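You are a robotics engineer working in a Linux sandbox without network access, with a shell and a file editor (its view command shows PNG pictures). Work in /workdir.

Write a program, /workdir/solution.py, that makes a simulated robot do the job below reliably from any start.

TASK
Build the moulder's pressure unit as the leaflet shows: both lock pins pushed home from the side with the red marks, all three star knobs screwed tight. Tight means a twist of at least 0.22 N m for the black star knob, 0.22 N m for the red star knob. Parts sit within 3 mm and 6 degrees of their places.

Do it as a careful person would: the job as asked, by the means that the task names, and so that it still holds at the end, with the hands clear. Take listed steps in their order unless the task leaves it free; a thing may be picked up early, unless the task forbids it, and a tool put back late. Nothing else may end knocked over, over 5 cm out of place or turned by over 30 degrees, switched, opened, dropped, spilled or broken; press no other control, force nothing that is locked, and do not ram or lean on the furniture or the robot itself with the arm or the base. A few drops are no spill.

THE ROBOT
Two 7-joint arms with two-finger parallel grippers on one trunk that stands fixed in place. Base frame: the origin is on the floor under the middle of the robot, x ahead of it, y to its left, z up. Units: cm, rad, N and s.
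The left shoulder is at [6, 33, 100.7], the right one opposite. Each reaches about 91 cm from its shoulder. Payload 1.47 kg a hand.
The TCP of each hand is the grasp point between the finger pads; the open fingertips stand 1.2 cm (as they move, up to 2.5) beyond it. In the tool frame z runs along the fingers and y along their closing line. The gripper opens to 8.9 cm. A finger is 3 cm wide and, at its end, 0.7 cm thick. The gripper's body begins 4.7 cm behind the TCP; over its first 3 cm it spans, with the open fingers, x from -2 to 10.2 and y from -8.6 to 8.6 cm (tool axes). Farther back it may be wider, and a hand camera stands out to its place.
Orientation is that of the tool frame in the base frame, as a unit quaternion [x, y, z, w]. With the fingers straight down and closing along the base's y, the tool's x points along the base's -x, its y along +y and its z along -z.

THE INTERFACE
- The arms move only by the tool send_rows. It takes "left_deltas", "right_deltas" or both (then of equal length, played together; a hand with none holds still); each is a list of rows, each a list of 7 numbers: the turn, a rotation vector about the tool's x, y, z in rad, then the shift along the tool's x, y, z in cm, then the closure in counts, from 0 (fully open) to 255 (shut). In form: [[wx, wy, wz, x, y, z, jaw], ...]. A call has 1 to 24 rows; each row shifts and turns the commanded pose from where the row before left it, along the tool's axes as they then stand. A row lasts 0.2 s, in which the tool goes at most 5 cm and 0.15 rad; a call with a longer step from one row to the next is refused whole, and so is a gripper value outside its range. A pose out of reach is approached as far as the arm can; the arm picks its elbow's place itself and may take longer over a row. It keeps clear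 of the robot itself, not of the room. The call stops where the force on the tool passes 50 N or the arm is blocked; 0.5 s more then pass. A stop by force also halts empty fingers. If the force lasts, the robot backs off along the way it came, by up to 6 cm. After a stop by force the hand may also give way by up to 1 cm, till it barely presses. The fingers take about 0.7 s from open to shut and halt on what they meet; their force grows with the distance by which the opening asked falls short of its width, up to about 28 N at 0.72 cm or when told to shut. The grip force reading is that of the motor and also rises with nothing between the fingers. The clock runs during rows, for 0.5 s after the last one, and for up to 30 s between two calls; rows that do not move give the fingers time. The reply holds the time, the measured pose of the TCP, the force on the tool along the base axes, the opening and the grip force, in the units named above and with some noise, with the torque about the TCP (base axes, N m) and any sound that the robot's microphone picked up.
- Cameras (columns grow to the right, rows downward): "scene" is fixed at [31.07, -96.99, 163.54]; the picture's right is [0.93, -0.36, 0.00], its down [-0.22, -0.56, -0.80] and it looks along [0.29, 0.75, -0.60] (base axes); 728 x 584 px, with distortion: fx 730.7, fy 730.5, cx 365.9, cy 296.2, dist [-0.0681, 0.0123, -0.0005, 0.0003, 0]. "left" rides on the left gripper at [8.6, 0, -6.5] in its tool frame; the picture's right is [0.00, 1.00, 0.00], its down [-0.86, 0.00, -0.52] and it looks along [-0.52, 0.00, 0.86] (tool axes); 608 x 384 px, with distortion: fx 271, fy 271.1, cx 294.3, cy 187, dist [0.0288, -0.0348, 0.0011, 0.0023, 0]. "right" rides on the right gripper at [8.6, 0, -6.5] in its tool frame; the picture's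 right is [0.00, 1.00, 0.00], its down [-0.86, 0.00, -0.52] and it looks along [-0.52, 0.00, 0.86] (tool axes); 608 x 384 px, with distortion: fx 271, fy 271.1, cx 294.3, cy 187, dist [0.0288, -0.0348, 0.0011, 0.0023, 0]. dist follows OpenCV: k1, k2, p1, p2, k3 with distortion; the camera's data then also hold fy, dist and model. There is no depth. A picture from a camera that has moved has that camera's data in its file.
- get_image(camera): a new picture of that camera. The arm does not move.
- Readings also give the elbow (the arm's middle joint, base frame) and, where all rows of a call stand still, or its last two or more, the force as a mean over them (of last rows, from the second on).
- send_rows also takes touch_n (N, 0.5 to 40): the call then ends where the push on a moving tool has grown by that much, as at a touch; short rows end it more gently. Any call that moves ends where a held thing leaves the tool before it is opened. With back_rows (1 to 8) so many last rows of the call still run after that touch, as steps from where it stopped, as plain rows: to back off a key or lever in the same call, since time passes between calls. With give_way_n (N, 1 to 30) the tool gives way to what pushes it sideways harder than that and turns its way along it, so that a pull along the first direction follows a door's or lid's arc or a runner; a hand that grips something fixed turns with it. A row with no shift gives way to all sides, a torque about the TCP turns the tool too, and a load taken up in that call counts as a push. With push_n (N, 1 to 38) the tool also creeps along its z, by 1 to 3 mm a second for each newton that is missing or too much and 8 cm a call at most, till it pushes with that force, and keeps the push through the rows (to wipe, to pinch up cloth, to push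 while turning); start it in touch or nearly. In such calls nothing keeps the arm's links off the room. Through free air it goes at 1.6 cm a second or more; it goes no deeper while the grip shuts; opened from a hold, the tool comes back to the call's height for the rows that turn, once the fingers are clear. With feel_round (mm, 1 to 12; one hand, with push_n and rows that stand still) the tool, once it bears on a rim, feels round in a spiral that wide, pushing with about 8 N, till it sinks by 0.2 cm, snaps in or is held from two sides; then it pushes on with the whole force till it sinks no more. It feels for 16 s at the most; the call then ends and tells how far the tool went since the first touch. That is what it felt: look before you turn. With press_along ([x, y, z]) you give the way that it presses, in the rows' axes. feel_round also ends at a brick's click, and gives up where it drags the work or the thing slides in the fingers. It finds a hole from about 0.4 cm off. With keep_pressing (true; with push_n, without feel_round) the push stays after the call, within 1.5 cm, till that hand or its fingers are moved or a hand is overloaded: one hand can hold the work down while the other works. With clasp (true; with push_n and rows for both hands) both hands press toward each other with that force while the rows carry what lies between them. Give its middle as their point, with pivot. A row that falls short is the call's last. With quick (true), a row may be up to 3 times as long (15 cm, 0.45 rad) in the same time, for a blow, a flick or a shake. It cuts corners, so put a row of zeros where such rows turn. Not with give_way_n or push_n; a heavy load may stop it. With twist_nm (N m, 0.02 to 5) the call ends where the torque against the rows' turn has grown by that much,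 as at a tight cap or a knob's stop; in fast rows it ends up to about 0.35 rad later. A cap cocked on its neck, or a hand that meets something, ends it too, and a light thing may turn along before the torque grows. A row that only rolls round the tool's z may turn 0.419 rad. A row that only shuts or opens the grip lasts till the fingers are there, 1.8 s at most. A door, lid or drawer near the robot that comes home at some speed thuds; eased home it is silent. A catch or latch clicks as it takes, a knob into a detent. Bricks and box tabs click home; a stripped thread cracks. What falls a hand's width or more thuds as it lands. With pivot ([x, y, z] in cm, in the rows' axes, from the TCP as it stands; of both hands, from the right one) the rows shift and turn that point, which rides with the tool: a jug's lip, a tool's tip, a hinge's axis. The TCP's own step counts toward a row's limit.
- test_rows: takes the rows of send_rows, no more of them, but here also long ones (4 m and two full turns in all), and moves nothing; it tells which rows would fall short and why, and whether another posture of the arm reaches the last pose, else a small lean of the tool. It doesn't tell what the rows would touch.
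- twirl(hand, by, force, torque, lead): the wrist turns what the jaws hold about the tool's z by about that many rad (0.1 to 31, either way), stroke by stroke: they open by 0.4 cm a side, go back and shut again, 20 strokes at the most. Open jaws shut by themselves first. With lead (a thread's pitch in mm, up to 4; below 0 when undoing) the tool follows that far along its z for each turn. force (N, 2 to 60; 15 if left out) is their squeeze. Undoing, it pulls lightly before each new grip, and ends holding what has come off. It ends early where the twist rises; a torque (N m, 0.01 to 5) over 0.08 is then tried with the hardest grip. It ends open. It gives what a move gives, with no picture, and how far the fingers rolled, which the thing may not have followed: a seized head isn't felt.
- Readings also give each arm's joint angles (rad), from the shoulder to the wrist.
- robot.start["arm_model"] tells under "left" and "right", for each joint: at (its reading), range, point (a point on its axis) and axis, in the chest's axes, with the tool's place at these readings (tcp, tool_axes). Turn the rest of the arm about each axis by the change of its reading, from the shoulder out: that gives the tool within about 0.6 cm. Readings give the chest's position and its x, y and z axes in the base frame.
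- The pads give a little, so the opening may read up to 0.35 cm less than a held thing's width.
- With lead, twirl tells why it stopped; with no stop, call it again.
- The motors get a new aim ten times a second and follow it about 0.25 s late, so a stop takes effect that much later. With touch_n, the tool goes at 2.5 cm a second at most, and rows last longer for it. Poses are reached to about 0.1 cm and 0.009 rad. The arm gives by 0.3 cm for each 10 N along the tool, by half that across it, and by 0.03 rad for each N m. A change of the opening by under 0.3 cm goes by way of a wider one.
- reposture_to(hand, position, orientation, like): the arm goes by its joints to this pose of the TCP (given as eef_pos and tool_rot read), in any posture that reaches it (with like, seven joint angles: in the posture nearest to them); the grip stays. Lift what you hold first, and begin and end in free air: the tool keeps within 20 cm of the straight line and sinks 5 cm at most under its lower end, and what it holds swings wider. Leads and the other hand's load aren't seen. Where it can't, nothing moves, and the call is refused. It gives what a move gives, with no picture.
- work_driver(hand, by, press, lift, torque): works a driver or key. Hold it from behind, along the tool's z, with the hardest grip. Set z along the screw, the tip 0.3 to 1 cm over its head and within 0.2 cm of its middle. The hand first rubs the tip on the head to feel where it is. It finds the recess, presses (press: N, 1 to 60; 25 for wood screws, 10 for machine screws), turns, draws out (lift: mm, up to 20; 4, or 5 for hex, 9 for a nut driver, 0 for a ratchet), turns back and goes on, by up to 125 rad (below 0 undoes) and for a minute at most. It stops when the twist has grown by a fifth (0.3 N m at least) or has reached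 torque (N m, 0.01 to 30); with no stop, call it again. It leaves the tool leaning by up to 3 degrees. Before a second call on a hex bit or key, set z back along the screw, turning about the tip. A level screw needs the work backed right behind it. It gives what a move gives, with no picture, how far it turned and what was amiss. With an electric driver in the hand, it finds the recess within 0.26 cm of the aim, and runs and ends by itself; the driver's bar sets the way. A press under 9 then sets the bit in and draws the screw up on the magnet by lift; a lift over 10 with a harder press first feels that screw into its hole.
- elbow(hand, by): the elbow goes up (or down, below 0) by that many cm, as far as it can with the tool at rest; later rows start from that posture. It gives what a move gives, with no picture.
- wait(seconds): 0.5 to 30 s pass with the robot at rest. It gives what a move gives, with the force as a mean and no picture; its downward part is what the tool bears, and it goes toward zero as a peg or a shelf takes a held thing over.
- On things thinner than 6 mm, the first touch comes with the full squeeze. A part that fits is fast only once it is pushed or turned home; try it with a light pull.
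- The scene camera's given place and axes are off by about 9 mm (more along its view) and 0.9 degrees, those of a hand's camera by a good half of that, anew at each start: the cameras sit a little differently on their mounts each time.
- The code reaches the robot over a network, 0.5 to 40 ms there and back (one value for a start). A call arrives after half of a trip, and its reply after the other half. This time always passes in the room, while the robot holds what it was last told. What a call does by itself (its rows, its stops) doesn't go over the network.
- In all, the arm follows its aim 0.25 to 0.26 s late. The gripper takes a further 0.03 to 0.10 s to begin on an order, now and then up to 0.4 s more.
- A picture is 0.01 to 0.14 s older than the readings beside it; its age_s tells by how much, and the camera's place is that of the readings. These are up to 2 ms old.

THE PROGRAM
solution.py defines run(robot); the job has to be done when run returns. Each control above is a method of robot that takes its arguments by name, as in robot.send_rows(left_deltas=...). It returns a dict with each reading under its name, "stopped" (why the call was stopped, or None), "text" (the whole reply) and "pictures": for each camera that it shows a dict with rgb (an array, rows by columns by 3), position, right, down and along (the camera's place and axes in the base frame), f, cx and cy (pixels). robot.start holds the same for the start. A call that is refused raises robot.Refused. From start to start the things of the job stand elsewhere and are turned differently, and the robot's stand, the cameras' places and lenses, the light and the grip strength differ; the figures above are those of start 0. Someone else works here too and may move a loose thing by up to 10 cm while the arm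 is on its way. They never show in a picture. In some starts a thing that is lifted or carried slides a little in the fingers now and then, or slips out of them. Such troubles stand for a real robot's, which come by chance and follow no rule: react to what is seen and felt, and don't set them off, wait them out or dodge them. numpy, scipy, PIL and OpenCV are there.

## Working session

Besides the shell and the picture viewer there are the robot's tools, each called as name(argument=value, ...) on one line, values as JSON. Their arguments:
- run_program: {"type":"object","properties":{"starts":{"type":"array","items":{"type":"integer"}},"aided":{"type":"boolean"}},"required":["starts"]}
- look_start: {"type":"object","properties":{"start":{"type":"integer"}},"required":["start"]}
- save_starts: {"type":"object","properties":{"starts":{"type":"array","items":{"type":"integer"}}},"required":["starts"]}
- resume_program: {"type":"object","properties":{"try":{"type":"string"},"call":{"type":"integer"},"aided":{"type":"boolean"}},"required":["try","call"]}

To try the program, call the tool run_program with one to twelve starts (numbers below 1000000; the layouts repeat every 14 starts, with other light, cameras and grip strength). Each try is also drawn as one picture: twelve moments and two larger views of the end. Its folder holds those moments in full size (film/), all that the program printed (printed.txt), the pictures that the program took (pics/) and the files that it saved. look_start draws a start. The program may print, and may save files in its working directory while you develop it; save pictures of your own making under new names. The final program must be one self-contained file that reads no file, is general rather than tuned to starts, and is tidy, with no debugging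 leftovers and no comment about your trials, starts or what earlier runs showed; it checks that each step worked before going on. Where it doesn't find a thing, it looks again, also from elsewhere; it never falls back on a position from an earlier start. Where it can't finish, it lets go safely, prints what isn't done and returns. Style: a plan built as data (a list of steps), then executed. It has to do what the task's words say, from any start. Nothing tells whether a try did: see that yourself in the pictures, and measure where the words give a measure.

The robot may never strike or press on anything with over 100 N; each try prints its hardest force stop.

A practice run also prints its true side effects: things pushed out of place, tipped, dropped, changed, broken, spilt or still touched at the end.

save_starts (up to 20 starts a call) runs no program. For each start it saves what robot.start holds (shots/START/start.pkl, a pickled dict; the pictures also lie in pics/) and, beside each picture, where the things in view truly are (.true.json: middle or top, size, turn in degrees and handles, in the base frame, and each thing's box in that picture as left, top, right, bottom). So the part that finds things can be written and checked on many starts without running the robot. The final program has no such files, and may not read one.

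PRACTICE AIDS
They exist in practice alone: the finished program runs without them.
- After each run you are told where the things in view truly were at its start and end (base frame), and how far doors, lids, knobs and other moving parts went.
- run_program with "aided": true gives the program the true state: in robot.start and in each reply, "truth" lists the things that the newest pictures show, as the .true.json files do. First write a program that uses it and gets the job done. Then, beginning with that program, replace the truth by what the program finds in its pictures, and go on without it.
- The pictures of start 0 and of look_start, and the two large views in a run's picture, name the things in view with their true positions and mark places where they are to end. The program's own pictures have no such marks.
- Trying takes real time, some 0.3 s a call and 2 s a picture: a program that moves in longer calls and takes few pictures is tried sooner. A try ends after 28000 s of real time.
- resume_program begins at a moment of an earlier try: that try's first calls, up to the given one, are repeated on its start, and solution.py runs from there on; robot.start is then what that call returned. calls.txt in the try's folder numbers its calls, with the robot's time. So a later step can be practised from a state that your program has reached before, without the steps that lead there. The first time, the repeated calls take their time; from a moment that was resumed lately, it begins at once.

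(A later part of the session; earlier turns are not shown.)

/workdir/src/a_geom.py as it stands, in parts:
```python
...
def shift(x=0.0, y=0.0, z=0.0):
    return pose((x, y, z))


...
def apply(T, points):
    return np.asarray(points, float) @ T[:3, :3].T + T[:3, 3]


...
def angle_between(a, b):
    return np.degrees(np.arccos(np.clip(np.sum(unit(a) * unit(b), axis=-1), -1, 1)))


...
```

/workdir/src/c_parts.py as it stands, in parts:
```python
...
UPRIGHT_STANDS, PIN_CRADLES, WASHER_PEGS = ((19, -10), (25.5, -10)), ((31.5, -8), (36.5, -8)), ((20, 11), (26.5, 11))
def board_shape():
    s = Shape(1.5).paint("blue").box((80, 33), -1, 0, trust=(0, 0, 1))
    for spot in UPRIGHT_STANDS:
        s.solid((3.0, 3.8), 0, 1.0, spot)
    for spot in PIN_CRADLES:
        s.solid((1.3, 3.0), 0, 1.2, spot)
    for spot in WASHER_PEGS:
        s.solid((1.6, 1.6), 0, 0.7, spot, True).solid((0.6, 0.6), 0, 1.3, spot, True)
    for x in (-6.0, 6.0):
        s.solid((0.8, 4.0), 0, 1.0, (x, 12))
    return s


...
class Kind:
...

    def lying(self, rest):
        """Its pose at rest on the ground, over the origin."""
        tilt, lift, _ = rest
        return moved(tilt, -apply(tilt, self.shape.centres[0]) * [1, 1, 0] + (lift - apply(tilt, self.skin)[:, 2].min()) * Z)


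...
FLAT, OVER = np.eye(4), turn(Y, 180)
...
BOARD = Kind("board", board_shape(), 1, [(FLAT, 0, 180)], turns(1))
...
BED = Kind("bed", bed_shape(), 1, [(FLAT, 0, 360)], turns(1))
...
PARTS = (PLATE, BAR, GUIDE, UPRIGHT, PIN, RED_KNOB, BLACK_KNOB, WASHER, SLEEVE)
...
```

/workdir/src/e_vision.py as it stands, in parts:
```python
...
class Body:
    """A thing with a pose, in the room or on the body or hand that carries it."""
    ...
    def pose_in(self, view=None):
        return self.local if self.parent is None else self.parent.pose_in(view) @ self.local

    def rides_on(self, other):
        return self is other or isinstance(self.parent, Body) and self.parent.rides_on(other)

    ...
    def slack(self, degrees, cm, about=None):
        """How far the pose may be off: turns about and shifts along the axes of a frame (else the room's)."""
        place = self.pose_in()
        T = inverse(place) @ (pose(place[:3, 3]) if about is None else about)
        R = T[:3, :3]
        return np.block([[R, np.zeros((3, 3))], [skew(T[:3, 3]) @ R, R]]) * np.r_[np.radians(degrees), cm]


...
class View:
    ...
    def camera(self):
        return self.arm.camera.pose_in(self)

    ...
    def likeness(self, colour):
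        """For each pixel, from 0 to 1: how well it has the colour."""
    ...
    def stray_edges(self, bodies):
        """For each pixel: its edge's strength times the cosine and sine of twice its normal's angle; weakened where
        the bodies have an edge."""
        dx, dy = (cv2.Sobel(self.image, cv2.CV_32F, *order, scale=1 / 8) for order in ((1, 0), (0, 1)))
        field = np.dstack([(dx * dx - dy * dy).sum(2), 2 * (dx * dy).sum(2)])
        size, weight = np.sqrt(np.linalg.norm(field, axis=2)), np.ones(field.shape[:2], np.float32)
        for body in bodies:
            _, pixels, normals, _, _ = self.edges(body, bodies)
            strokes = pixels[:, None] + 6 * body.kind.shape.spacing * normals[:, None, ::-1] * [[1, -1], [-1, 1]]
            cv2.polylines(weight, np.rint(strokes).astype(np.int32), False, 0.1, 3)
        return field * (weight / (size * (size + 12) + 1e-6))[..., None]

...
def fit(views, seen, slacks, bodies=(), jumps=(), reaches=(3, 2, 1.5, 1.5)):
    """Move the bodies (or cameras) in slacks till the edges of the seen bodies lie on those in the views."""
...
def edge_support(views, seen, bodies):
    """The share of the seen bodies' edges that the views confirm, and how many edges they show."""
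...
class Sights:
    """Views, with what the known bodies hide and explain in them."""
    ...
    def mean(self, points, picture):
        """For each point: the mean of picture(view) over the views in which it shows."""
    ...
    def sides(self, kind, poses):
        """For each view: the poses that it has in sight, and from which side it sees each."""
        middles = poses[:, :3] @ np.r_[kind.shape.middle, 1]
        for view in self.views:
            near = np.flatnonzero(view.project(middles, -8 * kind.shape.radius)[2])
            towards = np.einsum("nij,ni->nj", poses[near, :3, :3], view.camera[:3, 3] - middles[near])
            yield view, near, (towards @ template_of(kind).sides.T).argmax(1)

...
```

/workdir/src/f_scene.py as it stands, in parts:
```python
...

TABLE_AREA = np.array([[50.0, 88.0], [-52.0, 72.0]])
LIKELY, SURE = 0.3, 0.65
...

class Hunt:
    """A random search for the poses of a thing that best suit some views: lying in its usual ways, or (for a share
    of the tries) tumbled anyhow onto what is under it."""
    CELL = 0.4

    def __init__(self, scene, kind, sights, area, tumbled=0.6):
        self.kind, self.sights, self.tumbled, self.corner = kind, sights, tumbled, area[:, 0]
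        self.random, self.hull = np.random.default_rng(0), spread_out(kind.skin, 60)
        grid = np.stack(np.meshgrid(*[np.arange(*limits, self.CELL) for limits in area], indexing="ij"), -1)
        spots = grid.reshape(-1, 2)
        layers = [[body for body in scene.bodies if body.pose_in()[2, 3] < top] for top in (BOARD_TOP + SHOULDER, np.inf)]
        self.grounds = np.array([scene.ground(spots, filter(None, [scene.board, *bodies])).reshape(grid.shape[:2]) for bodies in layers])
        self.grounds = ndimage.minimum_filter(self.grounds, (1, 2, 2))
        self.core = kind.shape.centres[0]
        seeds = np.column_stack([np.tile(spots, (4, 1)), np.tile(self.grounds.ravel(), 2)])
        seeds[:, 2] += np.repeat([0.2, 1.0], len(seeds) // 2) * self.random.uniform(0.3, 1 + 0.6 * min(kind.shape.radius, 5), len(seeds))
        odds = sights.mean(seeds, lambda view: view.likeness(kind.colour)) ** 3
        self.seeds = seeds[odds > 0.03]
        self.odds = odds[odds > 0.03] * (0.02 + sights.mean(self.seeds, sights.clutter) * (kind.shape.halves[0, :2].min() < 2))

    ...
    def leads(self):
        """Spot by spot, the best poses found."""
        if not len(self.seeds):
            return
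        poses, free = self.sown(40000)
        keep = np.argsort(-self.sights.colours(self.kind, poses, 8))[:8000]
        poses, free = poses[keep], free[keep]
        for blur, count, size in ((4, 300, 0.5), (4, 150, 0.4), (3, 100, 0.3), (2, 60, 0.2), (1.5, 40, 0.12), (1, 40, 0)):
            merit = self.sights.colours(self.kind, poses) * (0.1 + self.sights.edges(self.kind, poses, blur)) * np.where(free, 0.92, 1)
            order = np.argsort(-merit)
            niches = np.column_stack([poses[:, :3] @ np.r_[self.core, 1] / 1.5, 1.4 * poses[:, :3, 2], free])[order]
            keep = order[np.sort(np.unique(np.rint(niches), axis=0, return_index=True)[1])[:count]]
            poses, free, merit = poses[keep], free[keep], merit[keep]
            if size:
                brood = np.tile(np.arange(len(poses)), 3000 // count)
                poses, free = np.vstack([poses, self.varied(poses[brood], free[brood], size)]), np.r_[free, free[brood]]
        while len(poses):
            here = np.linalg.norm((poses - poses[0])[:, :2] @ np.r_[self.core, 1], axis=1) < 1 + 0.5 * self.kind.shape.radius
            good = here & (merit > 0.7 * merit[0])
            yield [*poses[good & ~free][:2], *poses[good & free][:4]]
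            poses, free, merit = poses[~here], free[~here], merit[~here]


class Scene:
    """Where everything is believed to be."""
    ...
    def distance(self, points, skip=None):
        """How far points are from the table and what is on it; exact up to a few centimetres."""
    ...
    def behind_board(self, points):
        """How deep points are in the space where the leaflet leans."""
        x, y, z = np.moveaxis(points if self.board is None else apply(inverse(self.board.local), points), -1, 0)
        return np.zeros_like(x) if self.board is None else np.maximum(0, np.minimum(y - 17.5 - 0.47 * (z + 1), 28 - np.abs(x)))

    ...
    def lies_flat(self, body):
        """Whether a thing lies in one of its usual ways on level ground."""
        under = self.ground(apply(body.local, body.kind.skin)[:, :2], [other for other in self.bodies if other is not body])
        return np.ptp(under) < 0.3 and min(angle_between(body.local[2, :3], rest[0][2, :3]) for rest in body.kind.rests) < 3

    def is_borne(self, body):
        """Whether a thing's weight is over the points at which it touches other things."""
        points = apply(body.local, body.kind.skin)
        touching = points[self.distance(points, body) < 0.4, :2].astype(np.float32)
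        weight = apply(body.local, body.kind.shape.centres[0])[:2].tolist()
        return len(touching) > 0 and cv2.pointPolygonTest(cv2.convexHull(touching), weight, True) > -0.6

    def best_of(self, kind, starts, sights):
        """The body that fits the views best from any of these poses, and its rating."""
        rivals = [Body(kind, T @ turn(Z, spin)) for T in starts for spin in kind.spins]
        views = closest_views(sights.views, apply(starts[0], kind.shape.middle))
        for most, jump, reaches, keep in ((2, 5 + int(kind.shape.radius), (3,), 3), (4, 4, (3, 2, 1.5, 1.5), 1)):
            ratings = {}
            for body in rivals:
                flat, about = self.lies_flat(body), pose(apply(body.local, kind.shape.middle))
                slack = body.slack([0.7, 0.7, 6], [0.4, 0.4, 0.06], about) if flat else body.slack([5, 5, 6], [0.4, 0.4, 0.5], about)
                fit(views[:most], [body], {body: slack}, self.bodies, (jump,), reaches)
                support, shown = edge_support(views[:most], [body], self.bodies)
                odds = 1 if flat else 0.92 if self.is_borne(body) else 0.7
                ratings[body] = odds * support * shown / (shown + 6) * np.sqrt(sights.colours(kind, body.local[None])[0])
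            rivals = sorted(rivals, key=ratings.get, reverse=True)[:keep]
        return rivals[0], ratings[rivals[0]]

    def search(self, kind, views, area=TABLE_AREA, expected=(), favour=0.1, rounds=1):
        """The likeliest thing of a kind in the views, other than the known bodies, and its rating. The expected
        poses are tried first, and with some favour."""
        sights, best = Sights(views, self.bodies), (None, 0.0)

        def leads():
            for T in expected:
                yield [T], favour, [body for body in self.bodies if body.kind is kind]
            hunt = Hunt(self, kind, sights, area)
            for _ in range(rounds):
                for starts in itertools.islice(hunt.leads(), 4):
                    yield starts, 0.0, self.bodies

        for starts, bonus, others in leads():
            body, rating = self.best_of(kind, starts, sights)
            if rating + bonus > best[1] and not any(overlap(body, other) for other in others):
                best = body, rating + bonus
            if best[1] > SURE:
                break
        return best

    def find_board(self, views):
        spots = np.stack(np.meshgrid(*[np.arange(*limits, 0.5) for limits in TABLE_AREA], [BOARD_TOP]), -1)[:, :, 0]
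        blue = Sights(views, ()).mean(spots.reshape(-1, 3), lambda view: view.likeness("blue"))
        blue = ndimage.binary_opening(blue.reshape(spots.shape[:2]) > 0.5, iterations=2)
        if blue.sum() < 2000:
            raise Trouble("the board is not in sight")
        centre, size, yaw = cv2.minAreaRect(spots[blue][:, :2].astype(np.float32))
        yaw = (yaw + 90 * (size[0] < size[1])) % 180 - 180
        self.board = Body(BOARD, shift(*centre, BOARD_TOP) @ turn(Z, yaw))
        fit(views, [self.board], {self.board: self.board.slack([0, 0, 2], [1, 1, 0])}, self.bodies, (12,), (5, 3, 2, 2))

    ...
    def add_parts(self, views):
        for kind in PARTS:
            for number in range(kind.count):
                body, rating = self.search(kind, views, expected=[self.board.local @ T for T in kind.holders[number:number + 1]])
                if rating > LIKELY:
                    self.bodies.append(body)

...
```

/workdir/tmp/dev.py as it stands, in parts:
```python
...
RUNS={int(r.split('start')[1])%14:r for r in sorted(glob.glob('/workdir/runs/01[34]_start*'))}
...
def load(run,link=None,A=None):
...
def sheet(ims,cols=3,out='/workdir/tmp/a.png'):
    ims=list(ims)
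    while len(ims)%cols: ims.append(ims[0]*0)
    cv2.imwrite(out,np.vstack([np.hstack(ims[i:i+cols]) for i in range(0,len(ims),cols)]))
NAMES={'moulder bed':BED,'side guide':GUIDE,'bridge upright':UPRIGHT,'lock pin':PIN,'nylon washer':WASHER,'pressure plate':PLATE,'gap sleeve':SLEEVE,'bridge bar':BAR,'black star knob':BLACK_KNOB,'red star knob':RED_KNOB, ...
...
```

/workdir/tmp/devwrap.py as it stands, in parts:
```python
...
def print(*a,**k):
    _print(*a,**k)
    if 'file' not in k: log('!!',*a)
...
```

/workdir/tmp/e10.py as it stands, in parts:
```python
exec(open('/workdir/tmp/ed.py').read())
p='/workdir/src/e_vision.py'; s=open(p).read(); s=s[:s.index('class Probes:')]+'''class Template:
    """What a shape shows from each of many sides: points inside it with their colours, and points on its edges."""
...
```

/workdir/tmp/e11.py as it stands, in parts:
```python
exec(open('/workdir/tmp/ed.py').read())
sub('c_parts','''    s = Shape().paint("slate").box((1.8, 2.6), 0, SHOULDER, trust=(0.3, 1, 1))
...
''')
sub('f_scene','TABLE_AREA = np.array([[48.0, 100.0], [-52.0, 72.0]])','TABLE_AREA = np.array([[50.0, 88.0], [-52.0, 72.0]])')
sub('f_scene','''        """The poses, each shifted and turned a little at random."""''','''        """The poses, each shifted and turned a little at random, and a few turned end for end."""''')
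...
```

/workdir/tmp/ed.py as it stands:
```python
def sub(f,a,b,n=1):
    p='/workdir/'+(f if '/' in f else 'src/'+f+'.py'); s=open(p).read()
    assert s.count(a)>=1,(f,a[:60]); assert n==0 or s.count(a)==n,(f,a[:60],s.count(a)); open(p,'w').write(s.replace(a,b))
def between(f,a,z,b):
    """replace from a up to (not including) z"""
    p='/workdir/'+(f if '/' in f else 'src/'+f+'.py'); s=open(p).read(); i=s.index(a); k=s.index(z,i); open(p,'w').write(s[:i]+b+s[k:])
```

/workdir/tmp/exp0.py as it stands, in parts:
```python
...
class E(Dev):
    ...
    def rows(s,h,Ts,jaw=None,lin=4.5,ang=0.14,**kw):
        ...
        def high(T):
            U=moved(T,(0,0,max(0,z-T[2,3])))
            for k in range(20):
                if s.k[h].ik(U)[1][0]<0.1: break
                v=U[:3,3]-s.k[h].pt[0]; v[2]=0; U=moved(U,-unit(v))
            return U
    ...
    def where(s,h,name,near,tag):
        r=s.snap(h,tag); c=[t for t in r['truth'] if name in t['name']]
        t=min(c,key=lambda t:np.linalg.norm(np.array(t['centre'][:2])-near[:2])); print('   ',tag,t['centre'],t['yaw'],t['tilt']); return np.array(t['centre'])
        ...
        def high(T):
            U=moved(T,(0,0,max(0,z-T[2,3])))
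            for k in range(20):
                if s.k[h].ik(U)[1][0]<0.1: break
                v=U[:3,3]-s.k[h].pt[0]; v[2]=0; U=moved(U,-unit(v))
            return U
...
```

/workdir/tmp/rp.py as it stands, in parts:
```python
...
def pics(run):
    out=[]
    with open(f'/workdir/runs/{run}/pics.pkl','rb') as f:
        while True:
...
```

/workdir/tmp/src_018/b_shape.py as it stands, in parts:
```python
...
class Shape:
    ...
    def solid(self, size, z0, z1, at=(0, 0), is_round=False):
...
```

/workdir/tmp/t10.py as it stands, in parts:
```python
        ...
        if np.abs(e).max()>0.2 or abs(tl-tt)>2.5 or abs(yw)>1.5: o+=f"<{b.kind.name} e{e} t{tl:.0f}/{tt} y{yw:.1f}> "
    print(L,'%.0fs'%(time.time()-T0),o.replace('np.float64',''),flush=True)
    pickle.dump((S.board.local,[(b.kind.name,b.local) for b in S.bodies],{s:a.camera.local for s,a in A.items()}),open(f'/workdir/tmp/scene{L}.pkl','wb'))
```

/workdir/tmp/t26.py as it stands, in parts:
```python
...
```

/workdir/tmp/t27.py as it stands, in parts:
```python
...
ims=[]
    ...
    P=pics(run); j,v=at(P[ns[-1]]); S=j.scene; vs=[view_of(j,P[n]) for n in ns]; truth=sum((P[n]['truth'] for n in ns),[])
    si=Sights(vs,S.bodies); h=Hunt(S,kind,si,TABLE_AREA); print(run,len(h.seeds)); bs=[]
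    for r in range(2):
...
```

```bash
cd /workdir; export OMP_NUM_THREADS=1 OPENBLAS_NUM_THREADS=1; cat > tmp/e12.py <<'E'
exec(open('/workdir/tmp/ed.py').read())
sub('f_scene','''        points = apply(body.local, body.kind.skin)
        touching = points[self.distance(points, body) < 0.4, :2].astype(np.float32)
        weight = apply(body.local, body.kind.shape.centres[0])[:2].tolist()
        return len(touching) > 0 and cv2.pointPolygonTest(cv2.convexHull(touching), weight, True) > -0.6
''','''        points, weight = apply(body.local, body.kind.skin), apply(body.local, body.kind.shape.centres[0])
        distances = self.distance(points, body)
        touching = points[distances < 0.4, :2].astype(np.float32)
        return abs(distances.min()) < 0.4 and cv2.pointPolygonTest(cv2.convexHull(touching), weight[:2].tolist(), True) > -0.6
''')
sub('f_scene','odds = 1 if flat else 0.92 if self.is_borne(body) else 0.7','odds = (1 if flat else 0.92) * (1 if self.is_borne(body) else 0.7)')
sub('f_scene','sights, best = Sights(views, self.bodies), (None, 0.0)','sights, best = Sights(views, [self.board, *self.bodies]), (None, 0.0)')
sub('f_scene','''    def find_board(self''','''    def search_round(self, body, views):
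        """The likeliest thing like a body that is or was near it, and its rating."""
        area = np.clip(body.local[:2, 3:] + np.array([-14, 14]), TABLE_AREA[:, :1], TABLE_AREA[:, 1:])
        return self.search(body.kind, views, area, [body.local])

    def keep_up(self, views):
        """Follow the loose things that the views show; someone may have moved them."""
        for body in [body for body in self.bodies if body.parent is None]:
            riders = [other for other in self.bodies if other.rides_on(body)]
            fit(views, riders, {body: body.slack([0, 0, 0.5], [0.1, 0.1, 0.01])}, self.bodies, reaches=(3, 2))
            support, shown = edge_support(views, riders, self.bodies)
            if body.kind is not BED and shown > 30 and support < 0.25:
                self.bodies.remove(body)
                found, rating = self.search_round(body, views)
                body.local = found.local if rating > 0.5 else body.local
                self.bodies.append(body)

    def find_board(self''')
sub('e_vision','np.rint(strokes).astype(np.int32), False, 0.1, 3)','np.rint(strokes).astype(np.int32), False, 0.1, 4)')
E
python tmp/e12.py; sed -i 's/si=Sights(vs,S.bodies)/S.keep_up(vs); si=Sights(vs,[S.board,*S.bodies])/' tmp/t27.py; python tmp/t27.py | sed 's/np.float64//g' | cut -c1-200
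```

```text
018_start30 9467
    0 0.39 col 0.97 stray 0.25 clear -0.01 [((0.16), 22), ((0.66), 85), ((0.06), 5)] [78.57 20.83 81.19] err[18.56 11.53 -2.98] t121/0
    0 0.26 col 0.76 stray 0.25 clear 0.30 [((0.32), 69), ((0.6), 90), ((0.12), 31)] [50.03  5.75 75.59] err[-12.2  -12.69  -5.74] t88/0
    0 0.31 col 1.00 stray 0.20 clear -0.18 [(0.0, 0), ((0.69), 87), ((0.19), 56)] [76.76 11.76 83.32] err[17.24  1.61 -1.43] t128/0
    0 0.26 col 0.88 stray 0.20 clear -0.98 [((0.59), 94), ((0.27), 80), ((0.21), 16)] [49.43 -7.62 74.5 ] err[-20.09   0.13  -6.88] t89/0
    1 0.33 col 0.84 stray 0.18 clear -1.37 [((0.25), 72), ((0.61), 88), ((0.53), 43)] [49.91  7.56 75.31] err[-12.77 -10.76  -7.27] t102/0
    1 0.57 col 0.99 stray 0.21 clear -0.04 [((0.67), 99), ((0.58), 74), ((0.5), 101)] [62.44 13.24 76.26] err[0.1  0.02 0.01] t1/0
    1 0.26 col 0.84 stray 0.24 clear -0.94 [((0.64), 88), ((0.26), 83), ((0.64), 10)] [49.48  2.32 74.57] err[-20.14  -0.43  -6.95] t90/0
    1 0.34 col 0.93 stray 0.16 clear 0.50 [(0.0, 0), ((0.66), 90), ((0.43), 60)] [80.39 12.17 79.07] err[18.36  4.2  -2.76] t94/0
018_start34 16908
    0 0.76 col 1.00 stray 0.45 clear -0.12 [((0.79), 86), ((0.87), 88), ((0.86), 88)] [72.59 19.59 77.92] err[-0.01  0.02 -0.06] t94/93
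    0 0.00 col 1.00 stray 0.33 clear 0.00 [((0.42), 55), (0.0, 0), (0.0, 0)] [51.7  -0.58 78.32] err[-16.69 -12.62  -3.18] t90/0
    0 0.37 col 0.95 stray 0.19 clear -0.30 [((0.71), 61), ((0.86), 11), ((0.23), 89)] [50.13 37.35 75.24] err[-27.36  21.5   -2.24] t89/93
    0 0.33 col 0.94 stray 0.29 clear -0.15 [(0.0, 0), ((0.35), 84), ((0.75), 85)] [86.29 28.04 83.8 ] err[10.22  7.25  1.19] t163/93
    1 0.76 col 1.00 stray 0.45 clear -0.12 [((0.79), 86), ((0.88), 88), ((0.86), 88)] [72.59 19.59 77.92] err[-0.01  0.02 -0.06] t94/93
    1 0.26 col 0.99 stray 0.23 clear -1.17 [((0.69), 57), ((0.98), 10), ((0.26), 89)] [49.59 38.42 74.68] err[-28.18  22.56  -3.15] t93/93
    1 0.46 col 1.00 stray 0.26 clear 0.27 [((0.77), 65), (0.0, 0), (0.0, 0)] [52.9   0.56 78.82] err[-15.42 -11.47  -3.37] t98/0
018_start36 3312
    0 0.84 col 0.87 stray 0.60 clear -0.01 [((0.97), 58), ((0.91), 58), ((0.91), 58)] [75.25 -0.66 75.  ] err[ 0.05 -0.06  0.05] t0/180
    0 0.15 col 1.00 stray 0.18 clear -0.41 [((0.41), 17), ((0.26), 50), ((0.17), 54)] [61.35 10.   80.49] err[-14.1   10.61   5.35] t76/180
    1 0.85 col 0.89 stray 0.60 clear -0.01 [((0.97), 58), ((0.92), 58), ((0.92), 57)] [75.25 -0.65 75.  ] err[ 0.05 -0.06  0.05] t1/180
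```

```bash
cd /workdir; export OMP_NUM_THREADS=1 OPENBLAS_NUM_THREADS=1; mkdir -p tmp/old_scenes; cp tmp/scene*.pkl tmp/old_scenes/; (python tmp/t10.py 'range(0,7)' > tmp/o1.txt 2>&1 &  python tmp/t10.py 'range(7,14)' > tmp/o2.txt 2>&1; wait); cat tmp/o1.txt tmp/o2.txt | cut -c1-420
```

```text
0 64s pad [-0.58 -0.63] 0 bed [-0.03  0.01 -0.01] 0.3 sup [(0.9), (0.91)] board [0.08 0.03] -90.0 n14 min 0.22 <side guide e[0.05 0.01 0.05] t180/0 y0.2> <upright e[-9.89 22.97 -4.82] t91/0 y85.8> <lock pin e[0.05 0.03 0.  ] t93/90 y0.0> <lock pin e[ 0.04  0.02 -0.01] t93/90 y0.0> 
1 62s pad [-0.21 -0.29] 0 bed [ 0.13  0.04 -0.02] 0.0 sup [(0.92), (0.93)] board [0.05 0.05] -90.0 n15 min 0.56 <lock pin e[ 0.02  0.04 -0.01] t93/90 y0.0> 
2 65s pad [0.7  0.31] 1 bed [ 0.12  0.01 -0.01] -0.0 sup [(0.92), (0.93)] board [0.01 0.08] -90.0 n15 min 0.55 
3 73s pad [ 0.4  -0.18] 0 bed [ 0.02 -0.1  -0.02] 0.2 sup [(0.89), (0.89)] board [0.03 0.03] -90.0 n15 min 0.54 <side guide e[-0.   -0.03  0.03] t174/6 y-0.3> <upright e[-9.1   2.29 -0.61] t13/0 y0.9> <upright e[-9.16 47.12 -0.54] t18/0 y-2.5> <lock pin e[-0.02  0.02 -0.05] t93/90 y0.0> <lock pin e[-0.04 -0.03 -0.07] t94/90 y0.0> 
4 71s pad [-0.05 -0.4 ] -0 bed [ 0.12 -0.01 -0.02] -0.5 sup [(0.91), (0.91)] board [-0.02 -0.01] -90.1 n15 min 0.53 <side guide e[0.02 0.   0.01] t179/0 y-0.0> <upright e[-9.12 42.23 -0.53] t14/0 y-2.1> <gap sleeve e[-0.06 -0.    0.02] t179/0 y0.0> 
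5 69s pad [-0.16  0.33] 1 bed [ 0.    0.08 -0.01] 0.2 sup [(0.9), (0.86)] board [0.03 0.05] -90.0 n15 min 0.48 <side guide e[-0.05  0.    0.05] t179/0 y-0.1> <upright e[ -9.95 -24.51  -5.17] t97/0 y51.1> 
6 63s pad [-0.07  0.1 ] 0 bed [ 0.13  0.04 -0.  ] -0.3 sup [(0.94), (0.96)] board [0.02 0.16] -89.9 n15 min 0.32 <side guide e[0.01 0.02 0.13] t179/0 y-0.1> <side guide e[ 0.02  0.02 -0.  ] t180/0 y0.1> <upright e[-8.89 -8.84 -0.58] t24/0 y3.2> <black star knob e[ 13.96 -35.34  -0.38] t118/0 y0.0> <black star knob e[ 19.45 -35.19  -0.06] t118/0 y0.0> 
7 62s pad [-0.1  -0.26] -0 bed [ 0.06 -0.05 -0.02] 0.5 sup [(0.92), (0.91)] board [-0.05 -0.01] -89.5 n15 min 0.30 <upright e[ 0.   -0.01 -0.  ] t0/0 y1.7> <upright e[-9.35 46.11 -3.13] t69/0 y-25.3> <black star knob e[12.91 89.22 -0.24] t91/0 y0.0> 
8 62s pad [ 0.08 -0.37] 0 bed [ 0.15  0.02 -0.03] -0.3 sup [(0.94), (0.94)] board [0.07 0.19] -90.4 n15 min 0.53 <side guide e[ 0.04  0.03 -0.02] t174/6 y-0.4> <lock pin e[ 0.03  0.06 -0.13] t94/90 y0.0> <lock pin e[ 0.    0.05 -0.09] t94/90 y0.0> 
9 65s pad [ 0.04 -0.36] -1 bed [ 0.15 -0.   -0.03] 0.0 sup [(0.94), (0.93)] board [0.03 0.01] -90.0 n14 min 0.26 <side guide e[ 0.05 -0.01 -0.01] t180/0 y0.3> 
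10 67s pad [0.6  0.14] 0 bed [ 0.1   0.02 -0.02] -0.4 sup [(0.94), (0.92)] board [-0.03  0.13] -90.0 n15 min 0.56 <side guide e[0.01 0.01 0.02] t180/0 y-0.3> <upright e[-0.05  0.02  0.93] t1/0 y-2.1> 
11 73s pad [ 0.04 -0.37] 0 bed [ 0.04 -0.11 -0.03] -0.3 sup [(0.85), (0.87)] board [0.01 0.14] -90.0 n15 min 0.55 <side guide e[ 0.04 -0.01 -0.09] t172/8 y-0.0> 
12 71s pad [ 0.61 -0.05] 1 bed [ 0.12  0.   -0.01] -0.0 sup [(0.94), (0.92)] board [0.01 0.09] -90.0 n14 min 0.22 <upright e[-9.22 41.95 -0.83] t21/0 y-3.8> 
13 61s pad [0.22 0.13] -0 bed [ 0.12  0.   -0.03] 0.0 sup [(0.93), (0.92)] board [-0.01  0.02] -90.0 n15 min 0.54 <side guide e[-0.01  0.01  0.  ] t169/11 y-0.4> <upright e[-9.08 10.75 -0.98] t20/0 y2.6> <lock pin e[-0.01 -0.02 -0.03] t93/90 y0.0> 
```

```bash
cd /workdir; export OMP_NUM_THREADS=1 OPENBLAS_NUM_THREADS=1; cat > tmp/e13.py <<'E'
exec(open('/workdir/tmp/ed.py').read())
sub('c_parts','''    for spot in UPRIGHT_STANDS:
        s.solid((3.0, 3.8), 0, 1.0, spot)
''','''    for (x, y), side in itertools.product(UPRIGHT_STANDS, (-1, 1)):
        s.solid((0.45, 3.8), 0, 1.0, (x + 1.28 * side, y)).solid((3.0, 0.45), 0, 1.0, (x, y + 1.68 * side))
''')
sub('c_parts','''    def lying(self, rest):''','''    def righted(self, poses):
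        """The poses, the right way up if the thing is the same on both sides."""
        over = (poses[:, 2, 2] < 0) & (len(self.shape.centres) == 1)
        return np.where(over[:, None, None], poses @ shift(z=self.shape.high[2]) @ OVER, poses)

    def lying(self, rest):''')
sub('f_scene','''(1, 40, 0)):
''','''(1, 40, 0)):
            poses = self.kind.righted(poses)
''')
E
python tmp/e13.py; cat > tmp/t28.py <<'E'
exec(open('/workdir/tmp/dev.py').read())
KINDS={k.name:k for k in NAMES.values()}
def terr(b,truth):
    ts=[t for t in truth if NAMES.get(t['name']) is b.kind]; c=apply(b.pose_in(),b.kind.shape.middle)
    t=min(ts,key=lambda t:np.linalg.norm(t['centre']-c)); return np.linalg.norm(c-t['centre']),f"err{c-t['centre']} t{angle_between(b.pose_in()[:3,2],Z):.0f}/{t['tilt']}"
for L in eval(sys.argv[1]):
    A,V,truth=load(RUNS[L]); S=Scene(); T0=time.time(); bo,bs,cams=pickle.load(open(f'/workdir/tmp/old_scenes/scene{L}.pkl','rb'))
    for s,a in A.items(): a.camera.local=cams[s]
    S.board=Body(BOARD,bo); S.bodies=[Body(BED,bs[0][1])]; vs=[v for v in V if v.tag=='survey']
    old=S.best_of; rows=[]
    def best_of(kind,starts,si):
        b,r=old(kind,starts,si); d,s=terr(b,truth); rows.append((kind.name,r,d,s,S.lies_flat(b),S.is_borne(b),b.local[:3,3])); return b,r
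    S.best_of=best_of; S.add_parts(vs)
    print(L,'%.0fs'%(time.time()-T0),'n',len(S.bodies),'bad',[(b.kind.name,terr(b,truth)[1]) for b in S.bodies[1:] if terr(b,truth)[0]>0.25],flush=True)
    for n,r,d,s,f,bn,p in rows:
        if (d<0.5 and (r<0.55 or not bn)) or (d>=0.5 and r>0.35): print('     ',n,'%.2f'%r,s,'flat'*int(f),'borne'*int(bn),p if d>.5 else '')
E
(python tmp/t28.py '(0,3,4,5)' > tmp/o1.txt 2>&1 &  python tmp/t28.py '(6,7,9,12)' > tmp/o2.txt 2>&1; wait); cat tmp/o1.txt tmp/o2.txt | cut -c1-250
```

```text
0 52s n 14 bad []
      lock pin 0.44 err[ 0.04  0.03 -0.  ] t93/90   
      lock pin 0.47 err[0.04 0.02 0.04] t95/90 flat  
      lock pin 0.45 err[0.04 0.03 0.05] t95/90 flat  
      lock pin 0.45 err[ 0.04  0.02 -0.01] t93/90   
      lock pin 0.47 err[0.04 0.02 0.05] t95/90 flat  
3 53s n 15 bad []
      lock pin 0.45 err[-0.03  0.02 -0.06] t93/90   
      lock pin 0.49 err[-0.04 -0.04 -0.08] t94/90   
      lock pin 0.45 err[-0.02  0.03 -0.05] t93/90   
      lock pin 0.48 err[-0.04 -0.03 -0.08] t94/90   
      lock pin 0.48 err[-0.04 -0.03 -0.07] t94/90   
4 40s n 15 bad []
      lock pin 0.43 err[-0.02 -0.03  0.08] t89/90   
      lock pin 0.45 err[-0.03 -0.02  0.15] t88/90   
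      lock pin 0.42 err[-0.01 -0.03  0.15] t87/90   
      lock pin 0.45 err[-0.03 -0.02  0.15] t88/90   
      lock pin 0.45 err[-0.03 -0.02  0.15] t88/90   
5 46s n 15 bad []
      upright 0.54 err[-0.01 -0.05  0.03] t0/0 flat borne 
      upright 0.45 err[-9.68 34.81 -4.27] t77/0   [49.57 20.21 74.73]
      upright 0.44 err[-9.88  3.9  -5.24] t95/0  borne [ 49.54 -10.83  75.37]
      upright 0.41 err[-9.39 -8.67 -1.63] t161/0   [ 51.01 -23.24  83.54]
      upright 0.39 err[-9.93 -1.6  -5.31] t90/0 flat borne [ 49.49 -16.35  74.88]
      upright 0.53 err[-0.02 -0.02  0.05] t0/0 flat borne 
      upright 0.44 err[-9.7  34.53 -4.35] t83/0   [49.65 19.82 75.2 ]
      upright 0.37 err[-9.93 -1.73 -5.29] t90/0 flat borne [49.61 -5.98 74.91]
      upright 0.40 err[-9.33 -8.27 -1.29] t158/0   [ 51.05 -22.56  83.79]
      upright 0.35 err[-9.24  8.82 -1.77] t150/0   [51.07 -3.18 82.97]
      lock pin 0.40 err[-0.03  0.01  0.03] t91/90   
      lock pin 0.42 err[-0.03 -0.02 -0.02] t91/90   
      lock pin 0.38 err[-0.04  0.01 -0.02] t92/90   
      lock pin 0.41 err[-0.03  0.02 -0.04] t91/90   
      lock pin 0.43 err[-0.03  0.01 -0.03] t91/90   
      black star knob 0.35 err[ 14.46 -25.27   0.23] t122/0  borne [ 88.03 -50.45  77.24]
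      black star knob 0.43 err[  9.07 -25.46  -0.1 ] t122/0  borne [ 82.8  -50.65  76.88]
6 54s n 15 bad [('side guide', 'err[-0.04  0.22 -0.17] t100/0'), ('black star knob', 'err[ 25.58 -35.09   0.15] t118/0'), ('black star knob', 'err[ 17.2  -35.2   -0.06] t118/0')]
      lock pin 0.43 err[ 0.02 -0.04  0.06] t88/90   
      lock pin 0.41 err[ 0.06 -0.01  0.13] t87/90   
      lock pin 0.43 err[ 0.01 -0.   -0.03] t89/90   
      lock pin 0.41 err[0.04 0.04 0.02] t90/90   
      lock pin 0.41 err[ 0.07 -0.1   0.31] t81/90   
      black star knob 0.36 err[ 25.58 -35.09   0.15] t118/0  borne [ 79.74 -45.85  77.02]
7 52s n 15 bad [('black star knob', 'err[13.45 89.99  0.27] t94/0')]
      lock pin 0.44 err[-0.01  0.04 -0.02] t92/90   
      lock pin 0.43 err[-0.05  0.   -0.03] t92/90   
      lock pin 0.46 err[-0.01  0.02 -0.03] t92/90   
      lock pin 0.43 err[-0.05  0.   -0.02] t92/90   
      lock pin 0.43 err[-0.06  0.01 -0.01] t91/90   
      black star knob 0.37 err[13.45 89.99  0.27] t94/0  borne [82.57 75.21 76.58]
9 42s n 14 bad []
      lock pin 0.45 err[-0.01 -0.02  0.07] t88/90   
      lock pin 0.50 err[ 0.01  0.02 -0.12] t94/90 flat  
      lock pin 0.45 err[-0.01 -0.02  0.07] t89/90   
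      lock pin 0.44 err[-0.02  0.02 -0.06] t92/90   
      lock pin 0.42 err[ 0.01 -0.02  0.4 ] t79/90   
12 41s n 14 bad []
      lock pin 0.42 err[-0.06  0.03 -0.03] t91/90   
      lock pin 0.40 err[-0.02 -0.06  0.44] t78/90   
      lock pin 0.41 err[-0.02  0.01  0.38] t79/90   
      lock pin 0.43 err[-0.04  0.04 -0.07] t92/90   
      lock pin 0.41 err[-0.01  0.    0.4 ] t78/90   
```

```bash
cd /workdir; export OMP_NUM_THREADS=1 OPENBLAS_NUM_THREADS=1; cat > tmp/e14.py <<'E'
exec(open('/workdir/tmp/ed.py').read())
sub('f_scene','''        points, weight = apply(body.local, body.kind.skin), apply(body.local, body.kind.shape.centres[0])
''','''        points = apply(body.local, body.kind.skin)
''')
sub('f_scene','weight[:2].tolist()','points.mean(0)[:2].tolist()')
sub('f_scene','''    def search(self, kind, views, area=TABLE_AREA, expected=(), favour=0.1, rounds=1):
        """The likeliest thing of a kind in the views, other than the known bodies, and its rating. The expected
        poses are tried first, and with some favour."""
''','''    def search(self, kind, views, expected=(), favour=0.1, near=None, rounds=3):
        """The likeliest thing of a kind in the views, on or by the board, other than the known bodies; and its rating.
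        The expected poses are tried first, and with some favour."""
        area = self.board.local[:2, 3:] + np.outer((18.5, 46), (-1, 1))
        if near is not None:
            area = np.clip(near[:2, None] + np.array([-14, 14]), area[:, :1], area[:, 1:])
''')
between('f_scene','    def search_round','    def keep_up','')
sub('f_scene','self.search_round(body, views)','self.search(body.kind, views, near=body.local[:3, 3], rounds=1)')
E
python tmp/e14.py; cat >> tmp/t28.py <<'E'
    for k in PARTS:
        if sum(b.kind is k and terr(b,truth)[0]<0.25 for b in S.bodies)<k.count: print('  MISSING',k.name,[(t['centre'],t['tilt']) for t in truth if NAMES.get(t['name']) is k],[('%.2f'%r,s) for n,r,d,s,*_ in rows if n==k.name][:8])
E
(python tmp/t28.py '(0,5,12)' > tmp/o1.txt 2>&1 &  python tmp/t28.py '(6,7,9)' > tmp/o2.txt 2>&1; wait); cat tmp/o1.txt tmp/o2.txt | cut -c1-450
```

```text
0 46s n 14 bad []
  MISSING red star knob [([91.2, -28.1, 75.3], 0)] [('0.22', 'err[-20.62  25.6    3.27] t117/0'), ('0.22', 'err[-18.72  43.49   3.44] t117/0'), ('0.22', 'err[-20.64  25.62   3.38] t118/0'), ('0.21', 'err[-18.73  43.43   3.6 ] t115/0'), ('0.23', 'err[-20.66  25.55   3.22] t114/0'), ('0.18', 'err[-18.73  43.55   3.65] t116/0')]
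5 75s n 15 bad [('side guide', 'err[-2.53 -4.47  5.32] t73/0')]
      side guide 0.52 err[-2.18 -4.29  5.69] t73/0   [62.03 54.34 80.48]
      side guide 0.52 err[-2.53 -4.47  5.32] t73/0   [61.67 54.17 80.1 ]
      side guide 0.52 err[-2.45 -4.52  5.62] t73/0   [61.76 54.12 80.41]
      upright 0.54 err[-0.01 -0.05  0.03] t0/0 flat borne 
      upright 0.42 err[-9.05 21.26 -0.86] t164/0   [51.37 12.89 84.38]
      upright 0.38 err[-9.05  8.52 -0.57] t152/0   [51.25 -3.28 84.28]
      upright 0.38 err[ -9.38 -15.41  -1.83] t153/0   [ 50.97 -29.15  83.03]
      upright 0.37 err[ -9.38 -15.78  -1.84] t150/0   [ 50.96 -29.26  82.89]
      upright 0.49 err[-9.08  9.04 -0.64] t15/0  borne [49.5  -1.41 74.48]
      upright 0.40 err[-9.16 19.47 -1.06] t160/0   [51.27 11.48 84.08]
      upright 0.53 err[-0.02 -0.02  0.05] t0/0 flat borne 
      upright 0.39 err[-9.98  9.14 -5.29] t90/0 flat borne [49.52 -5.61 74.91]
      upright 0.40 err[-9.94 -1.95 -5.31] t90/0 flat borne [ 49.5  -16.7   74.89]
      upright 0.39 err[-9.97 25.34 -5.3 ] t90/0 flat borne [49.5  21.09 74.9 ]
      upright 0.43 err[-9.09 21.25 -1.06] t167/0   [51.34 12.49 84.25]
      upright 0.43 err[-9.57 -3.58 -2.45] t63/0   [ 49.54 -24.25  75.38]
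  MISSING side guide [([63.5, 59.4, 75.1], 0), ([78.2, 35.7, 76.1], 0)] [('0.92', 'err[ 0.   -0.04  0.04] t0/0'), ('0.52', 'err[-2.18 -4.29  5.69] t73/0'), ('0.52', 'err[-2.53 -4.47  5.32] t73/0'), ('0.52', 'err[-2.45 -4.52  5.62] t73/0')]
12 65s n 14 bad []
  MISSING red star knob [([91.2, -28.4, 75.3], 0)] [('0.19', 'err[-28.    28.99   3.32] t101/0'), ('0.20', 'err[-27.78  47.54   2.86] t85/0'), ('0.16', 'err[-28.01  28.95   3.27] t100/0'), ('0.20', 'err[-27.78  47.54   2.86] t84/0'), ('0.19', 'err[-28.    28.98   3.32] t100/0'), ('0.21', 'err[-27.78  47.55   2.86] t85/0')]
6 39s n 15 bad []
7 64s n 14 bad []
  MISSING black star knob [([70.3, -15.5, 76.3], 0), ([91.9, -18.5, 75.3], 180)] [('0.64', 'err[ 0.02 -0.08  0.02] t1/0'), ('0.65', 'err[-0.05  0.03  0.03] t1/0'), ('0.64', 'err[-0.06  0.03  0.02] t1/0'), ('0.28', 'err[-5.88 26.57  3.38] t91/0'), ('0.17', 'err[ 9.9  -7.71  0.65] t96/0'), ('0.20', 'err[-5.21  8.38  4.27] t50/0'), ('0.18', 'err[-5.35 29.    3.96] t68/0'), ('0.17', 'err[-5.2   9.08  4.02] t83/0')]
9 60s n 15 bad [('black star knob', 'err[-0.62 33.92  4.44] t82/0')]
      black star knob 0.36 err[-1.05 13.89  4.25] t72/0  borne [64.98 -2.34 80.19]
  MISSING black star knob [([66.0, -14.9, 76.3], 0), ([90.3, -29.2, 75.3], 0)] [('0.73', 'err[0.11 0.08 0.04] t0/0'), ('0.34', 'err[-1.08 13.87  4.31] t72/0'), ('0.16', 'err[-3.36 45.07  2.49] t63/0'), ('0.27', 'err[-0.69 33.93  4.47] t75/0'), ('0.32', 'err[-0.59 13.87  4.29] t72/0'), ('0.30', 'err[-0.62 33.92  4.44] t82/0'), ('0.16', 'err[-1.46 16.58  3.88] t73/0'), ('0.17', 'err[-3.88 44.89  2.37] t63/0')]
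```

```bash
cd /workdir; export OMP_NUM_THREADS=1 OPENBLAS_NUM_THREADS=1; python - <<'E'
import json,glob,numpy as np
for L in range(14):
    T={}
    for f in glob.glob(f'/workdir/shots/{L}/pics/*.true.json')+glob.glob(f'/workdir/shots/{L}/*.true.json'):
        d=json.load(open(f)); d=d if isinstance(d,list) else d.get('things',d)
        for t in d: T[t['name'],tuple(t.get('centre',t.get('top',[0])))]=t
    b=[t for t in T.values() if 'board' in t['name']][0]['centre']
    print(L,b,[(t['name'][:10],round(t['centre'][0]-b[0]),round(t['centre'][1]-b[1])) for t in T.values() if 'centre' in t and (abs(t['centre'][0]-b[0])>15 or abs(t['centre'][1]-b[1])>39)], [ (t['centre'],t.get('size'),t.get('yaw')) for t in T.values() if 'leaflet' in t['name']][:1])
E
```

```text
Traceback (most recent call last):
  File "<stdin>", line 7, in <module>
IndexError: list index out of range
```

```bash
cd /workdir; export OMP_NUM_THREADS=1 OPENBLAS_NUM_THREADS=1; cat > tmp/t29.py <<'E'
import pickle,glob,numpy as np
RUNS={int(r.split('start')[1])%14:r for r in sorted(glob.glob('/workdir/runs/01[34]_start*'))}
for L in range(14):
    T={}
    for p in pickle.load(open(RUNS[L]+'/pics.pkl','rb')):
        for t in p.get('truth') or []: T[t['name'],tuple(np.round(t['centre']))]=t
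    b=[t for t in T.values() if 'board' in t['name']][0]['centre']
    print(L,b,[(t['name'][:10],round(t['centre'][0]-b[0]),round(t['centre'][1]-b[1])) for t in T.values() if (abs(t['centre'][0]-b[0])>15 or abs(t['centre'][1]-b[1])>39)])
E
python tmp/t29.py
```

```text
0 [69.5, 9.5, 75.2] [('side guide', -7, 40), ('black star', 6, -46), ('red star k', 22, -38), ('pressure u', 31, -3)]
1 [69.5, 4.5, 75.2] [('side guide', -6, 47), ('black star', -10, -45)]
2 [69.5, 4.5, 75.2] [('pressure p', -10, 44), ('gap sleeve', -16, -42), ('black star', 2, -41), ('black star', 0, -48)]
3 [69.5, 4.5, 75.2] [('side guide', -10, 43), ('gap sleeve', -19, -34)]
4 [69.5, 9.5, 75.2] [('gap sleeve', -16, -34), ('red star k', 1, -46)]
5 [69.5, 9.5, 75.2] [('side guide', -6, 50), ('black star', -12, -44), ('red star k', -6, -44)]
6 [69.5, 14.5, 75.2] [('side guide', -16, 11), ('gap sleeve', 16, -42), ('black star', -15, -24), ('black star', -18, -16), ('red star k', 4, -46), ('pressure u', 32, -4)]
7 [69.2, 3.5, 75.2] [('side guide', 5, 47), ('black star', 23, -22)]
8 [69.2, 8.8, 75.2] [('side guide', -9, 43), ('red star k', 12, -45), ('pressure u', 29, 4)]
9 [69.5, 9.5, 75.2] [('side guide', -2, 45), ('side guide', -15, 23), ('black star', 21, -39)]
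10 [69.5, 14.5, 75.2] [('side guide', -10, 40), ('gap sleeve', 15, -15), ('black star', -16, -39), ('red star k', 3, -41)]
11 [69.5, 9.5, 75.2] [('side guide', -5, 41), ('red star k', -10, -46)]
12 [69.5, 9.5, 75.2] [('side guide', -9, 48), ('gap sleeve', -12, -43), ('black star', 8, -46), ('red star k', 22, -38)]
13 [69.5, 4.5, 75.2] [('side guide', -2, 41), ('gap sleeve', 18, -38), ('black star', -16, 9), ('black star', -4, -46), ('pressure u', 30, -6)]
```

```bash
cd /workdir; export OMP_NUM_THREADS=1 OPENBLAS_NUM_THREADS=1; cat > tmp/e15.py <<'E'
exec(open('/workdir/tmp/ed.py').read())
sub('f_scene','TABLE_AREA = np.array([[50.0, 88.0], [-52.0, 72.0]])','TABLE_AREA = np.array([[48.0, 100.0], [-52.0, 72.0]])')
between('f_scene','    def search(self','        sights, best =','''    def search(self, kind, views, expected=(), favour=0.15, near=None, rounds=3):
        """The likeliest thing of a kind in the views (and near a point), other than the known bodies; and its rating.
        The expected poses are tried first, and with some favour."""
        area = TABLE_AREA if near is None else near[:2, None] + np.array([-14, 14])
''')
sub('f_scene','''view.likeness(kind.colour)) ** 3
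''','''view.likeness(kind.colour)) ** 3 * (scene.behind_board(seeds) < 3)
''')
between('f_scene','            order = np.argsort(-merit)','            if size:','''            spots = poses[:, :3] @ np.r_[self.core, 1]
            keep = np.flatnonzero(ranks(merit, np.column_stack([spots / 1.5, 1.4 * poses[:, :3, 2], free])) == 0)
            keep = keep[np.argsort(-merit[keep] / (1 + 2 * ranks(merit[keep], spots[keep, :2] / 8) / count))[:count]]
            poses, free, merit = poses[keep], free[keep], merit[keep]
''')
sub('f_scene','''class Hunt:''','''def ranks(merit, traits):
    """The rank by merit of each item among those with the same rounded traits."""
    groups = np.unique(np.rint(traits) + 0.0, axis=0, return_inverse=True)[1].ravel()
    order = np.lexsort((-merit, groups))
    return (np.arange(len(order)) - np.searchsorted(groups[order], groups[order]))[np.argsort(order)]


class Hunt:''')
sub('f_scene','1 + 2 * ranks','1 + 6 * ranks')
E
python tmp/e15.py; (python tmp/t28.py 'range(0,7)' > tmp/o1.txt 2>&1 &  python tmp/t28.py 'range(7,14)' > tmp/o2.txt 2>&1; wait); cat tmp/o1.txt tmp/o2.txt | cut -c1-450
```

```text
0 76s n 15 bad []
1 76s n 15 bad []
2 85s n 15 bad []
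      black star knob 0.46 err[-25.63  13.6    0.6 ] t112/49  borne [ 44.72 -23.16  76.86]
      black star knob 0.47 err[-26.01  11.94   0.97] t111/49  borne [ 44.43 -24.39  77.16]
      black star knob 0.46 err[-26.1   28.7    0.36] t91/49 flat borne [44.83 -7.   76.16]
      black star knob 0.46 err[-25.6   13.44   0.77] t113/49  borne [ 44.71 -23.33  76.94]
      black star knob 0.53 err[-25.21  13.05   1.13] t106/49  borne [ 45.05 -23.84  77.16]
      black star knob 0.48 err[-26.04  29.28   0.67] t97/49  borne [44.54 -6.73 76.6 ]
      black star knob 0.47 err[-25.58  13.67   0.67] t112/49  borne [ 44.71 -23.13  76.82]
3 66s n 15 bad []
4 65s n 15 bad []
5 68s n 15 bad []
      upright 0.54 err[-0.01 -0.05  0.03] t0/0 flat borne 
      upright 0.53 err[-0.02 -0.02  0.05] t0/0 flat borne 
      black star knob 0.59 err[27.63 92.56 -0.2 ] t90/0  borne [102.02  67.44  76.1 ]
      black star knob 0.36 err[ 25.07 -28.66  -0.25] t90/0 flat borne [ 97.81 -53.74  76.14]
      black star knob 0.58 err[27.37 92.36 -0.27] t90/0 flat borne [101.83  67.3   76.12]
      black star knob 0.41 err[ 24.66 -28.32   0.06] t89/0 flat borne [ 97.43 -53.42  76.42]
      black star knob 0.60 err[28.25 93.01 -0.26] t90/0 flat borne [101.    70.08  76.13]
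6 89s n 15 bad [('black star knob', 'err[ 16.02 -35.31  -0.29] t119/0')]
      black star knob 0.44 err[ 45.86 -37.33  -0.24] t90/0 flat borne [ 99.34 -48.    76.14]
      black star knob 0.35 err[ -8.35 -13.14  -0.71] t112/0   [ 44.6  -22.53  76.16]
      black star knob 0.35 err[ 16.02 -35.31  -0.29] t119/0  borne [ 70.14 -46.    76.7 ]
      black star knob 0.35 err[ 23.2  -35.18  -0.06] t117/0  borne [ 77.4  -45.86  76.94]
  MISSING black star knob [([54.2, -9.5, 76.3], 0), ([51.8, -1.0, 75.7], 52)] [('0.32', 'err[ 10.57 -35.29  -0.29] t118/0'), ('0.35', 'err[ 16.22 -35.3   -0.29] t118/0'), ('0.33', 'err[ 22.41 -35.32  -0.34] t118/0'), ('0.31', 'err[ -4.48 -13.09  -0.18] t106/0'), ('0.32', 'err[ 10.56 -35.3   -0.3 ] t119/0'), ('0.35', 'err[ 16.25 -35.31  -0.3 ] t119/0'), ('0.23', 'err[ 24.15 -35.39  -0.48] t118/0'), ('0.44', 'err[ 45.86 -37.33  -0.24] t90/0')]
7 129s n 15 bad []
      black star knob 0.49 err[-23.77  46.42   0.07] t113/0  borne [45.37 30.35 76.85]
      black star knob 0.36 err[13.16 89.63 -0.24] t91/0 flat borne [82.25 74.79 76.17]
      black star knob 0.48 err[-23.74  46.52   0.27] t112/0  borne [45.43 30.39 77.02]
      black star knob 0.50 err[-24.05  46.98   0.18] t117/0  borne [45.28 30.79 77.16]
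      black star knob 0.39 err[13.58 90.26 -0.02] t93/0  borne [82.66 75.38 76.42]
      black star knob 0.35 err[13.11 89.51 -0.24] t91/0 flat borne [82.21 74.68 76.17]
      black star knob 0.39 err[-24.42  23.68   0.18] t112/0  borne [44.64  8.32 77.07]
      black star knob 0.50 err[-24.38  47.31   0.33] t114/0  borne [44.71 31.57 77.25]
      black star knob 0.38 err[13.18 89.64 -0.23] t91/0 flat borne [82.28 74.81 76.18]
8 67s n 15 bad []
9 65s n 15 bad []
10 90s n 15 bad [('side guide', 'err[ 0.03  0.13 -0.23] t9/10')]
  MISSING side guide [([54.5, 35.6, 76.1], 0), ([59.2, 54.7, 76.1], 10)] [('0.80', 'err[0.01 0.01 0.01] t0/0'), ('0.83', 'err[ 0.03  0.13 -0.23] t9/10')]
11 59s n 15 bad []
12 59s n 15 bad []
13 57s n 15 bad []
```

```bash
cd /workdir; export OMP_NUM_THREADS=1 OPENBLAS_NUM_THREADS=1; grep -n wood src/*.py; cat > tmp/t29.py <<'E'
exec(open('/workdir/tmp/dev.py').read())
ims=[]
for L in range(14):
    A,V,truth=load(RUNS[L]); bo,bs,cams=pickle.load(open(f'/workdir/tmp/old_scenes/scene{L}.pkl','rb'))
    for s,a in A.items(): a.camera.local=cams[s]
    vs=[v for v in V if v.tag=='survey']; si=Sights(vs,())
    spots=np.stack(np.meshgrid(np.arange(42,108,.5),np.arange(-60,80,.5),[74],indexing='ij'),-1)[:,:,0]
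    f=lambda g:si.mean(spots.reshape(-1,3),g).reshape(spots.shape[:2])
    w=f(lambda v:v.likeness('wood'))
    rgb=np.dstack([f(lambda v:v.image[...,c]) for c in (2,1,0)])
    ims.append(np.vstack([rgb,np.dstack([w*255]*3)]).astype(np.uint8))
    m=ndimage.binary_opening(w>.5,iterations=1); p=spots[m]; print(L,np.percentile(p[:,:2],[0.5,99.5],axis=0).T.ravel())
sheet(ims,5)
E
python tmp/t29.py
```

```text
src/e_vision.py:10:    "wood": [(0.12, 0.26), (-0.42, -0.2), (4.1, 5.2)],
0 [ 47.92 105.5  -49.    76.5 ]
1 [ 45.5 106.  -54.   75. ]
2 [ 44.  105.  -54.   75.5]
3 [ 44.5 104.5 -54.   76.5]
4 [ 51.  104.5 -49.   73.5]
5 [ 51.  106.5 -49.   68. ]
6 [ 51.  105.5 -44.   73. ]
7 [ 51. 105. -54.  63.]
8 [ 43.5 105.  -49.   76. ]
9 [ 44.5 105.  -49.   77. ]
10 [ 44. 105. -44.  77.]
11 [ 51.  106.  -49.   68.5]
12 [ 44.  104.5 -49.   77. ]
13 [ 49.02 105.   -54.    74.5 ]
```

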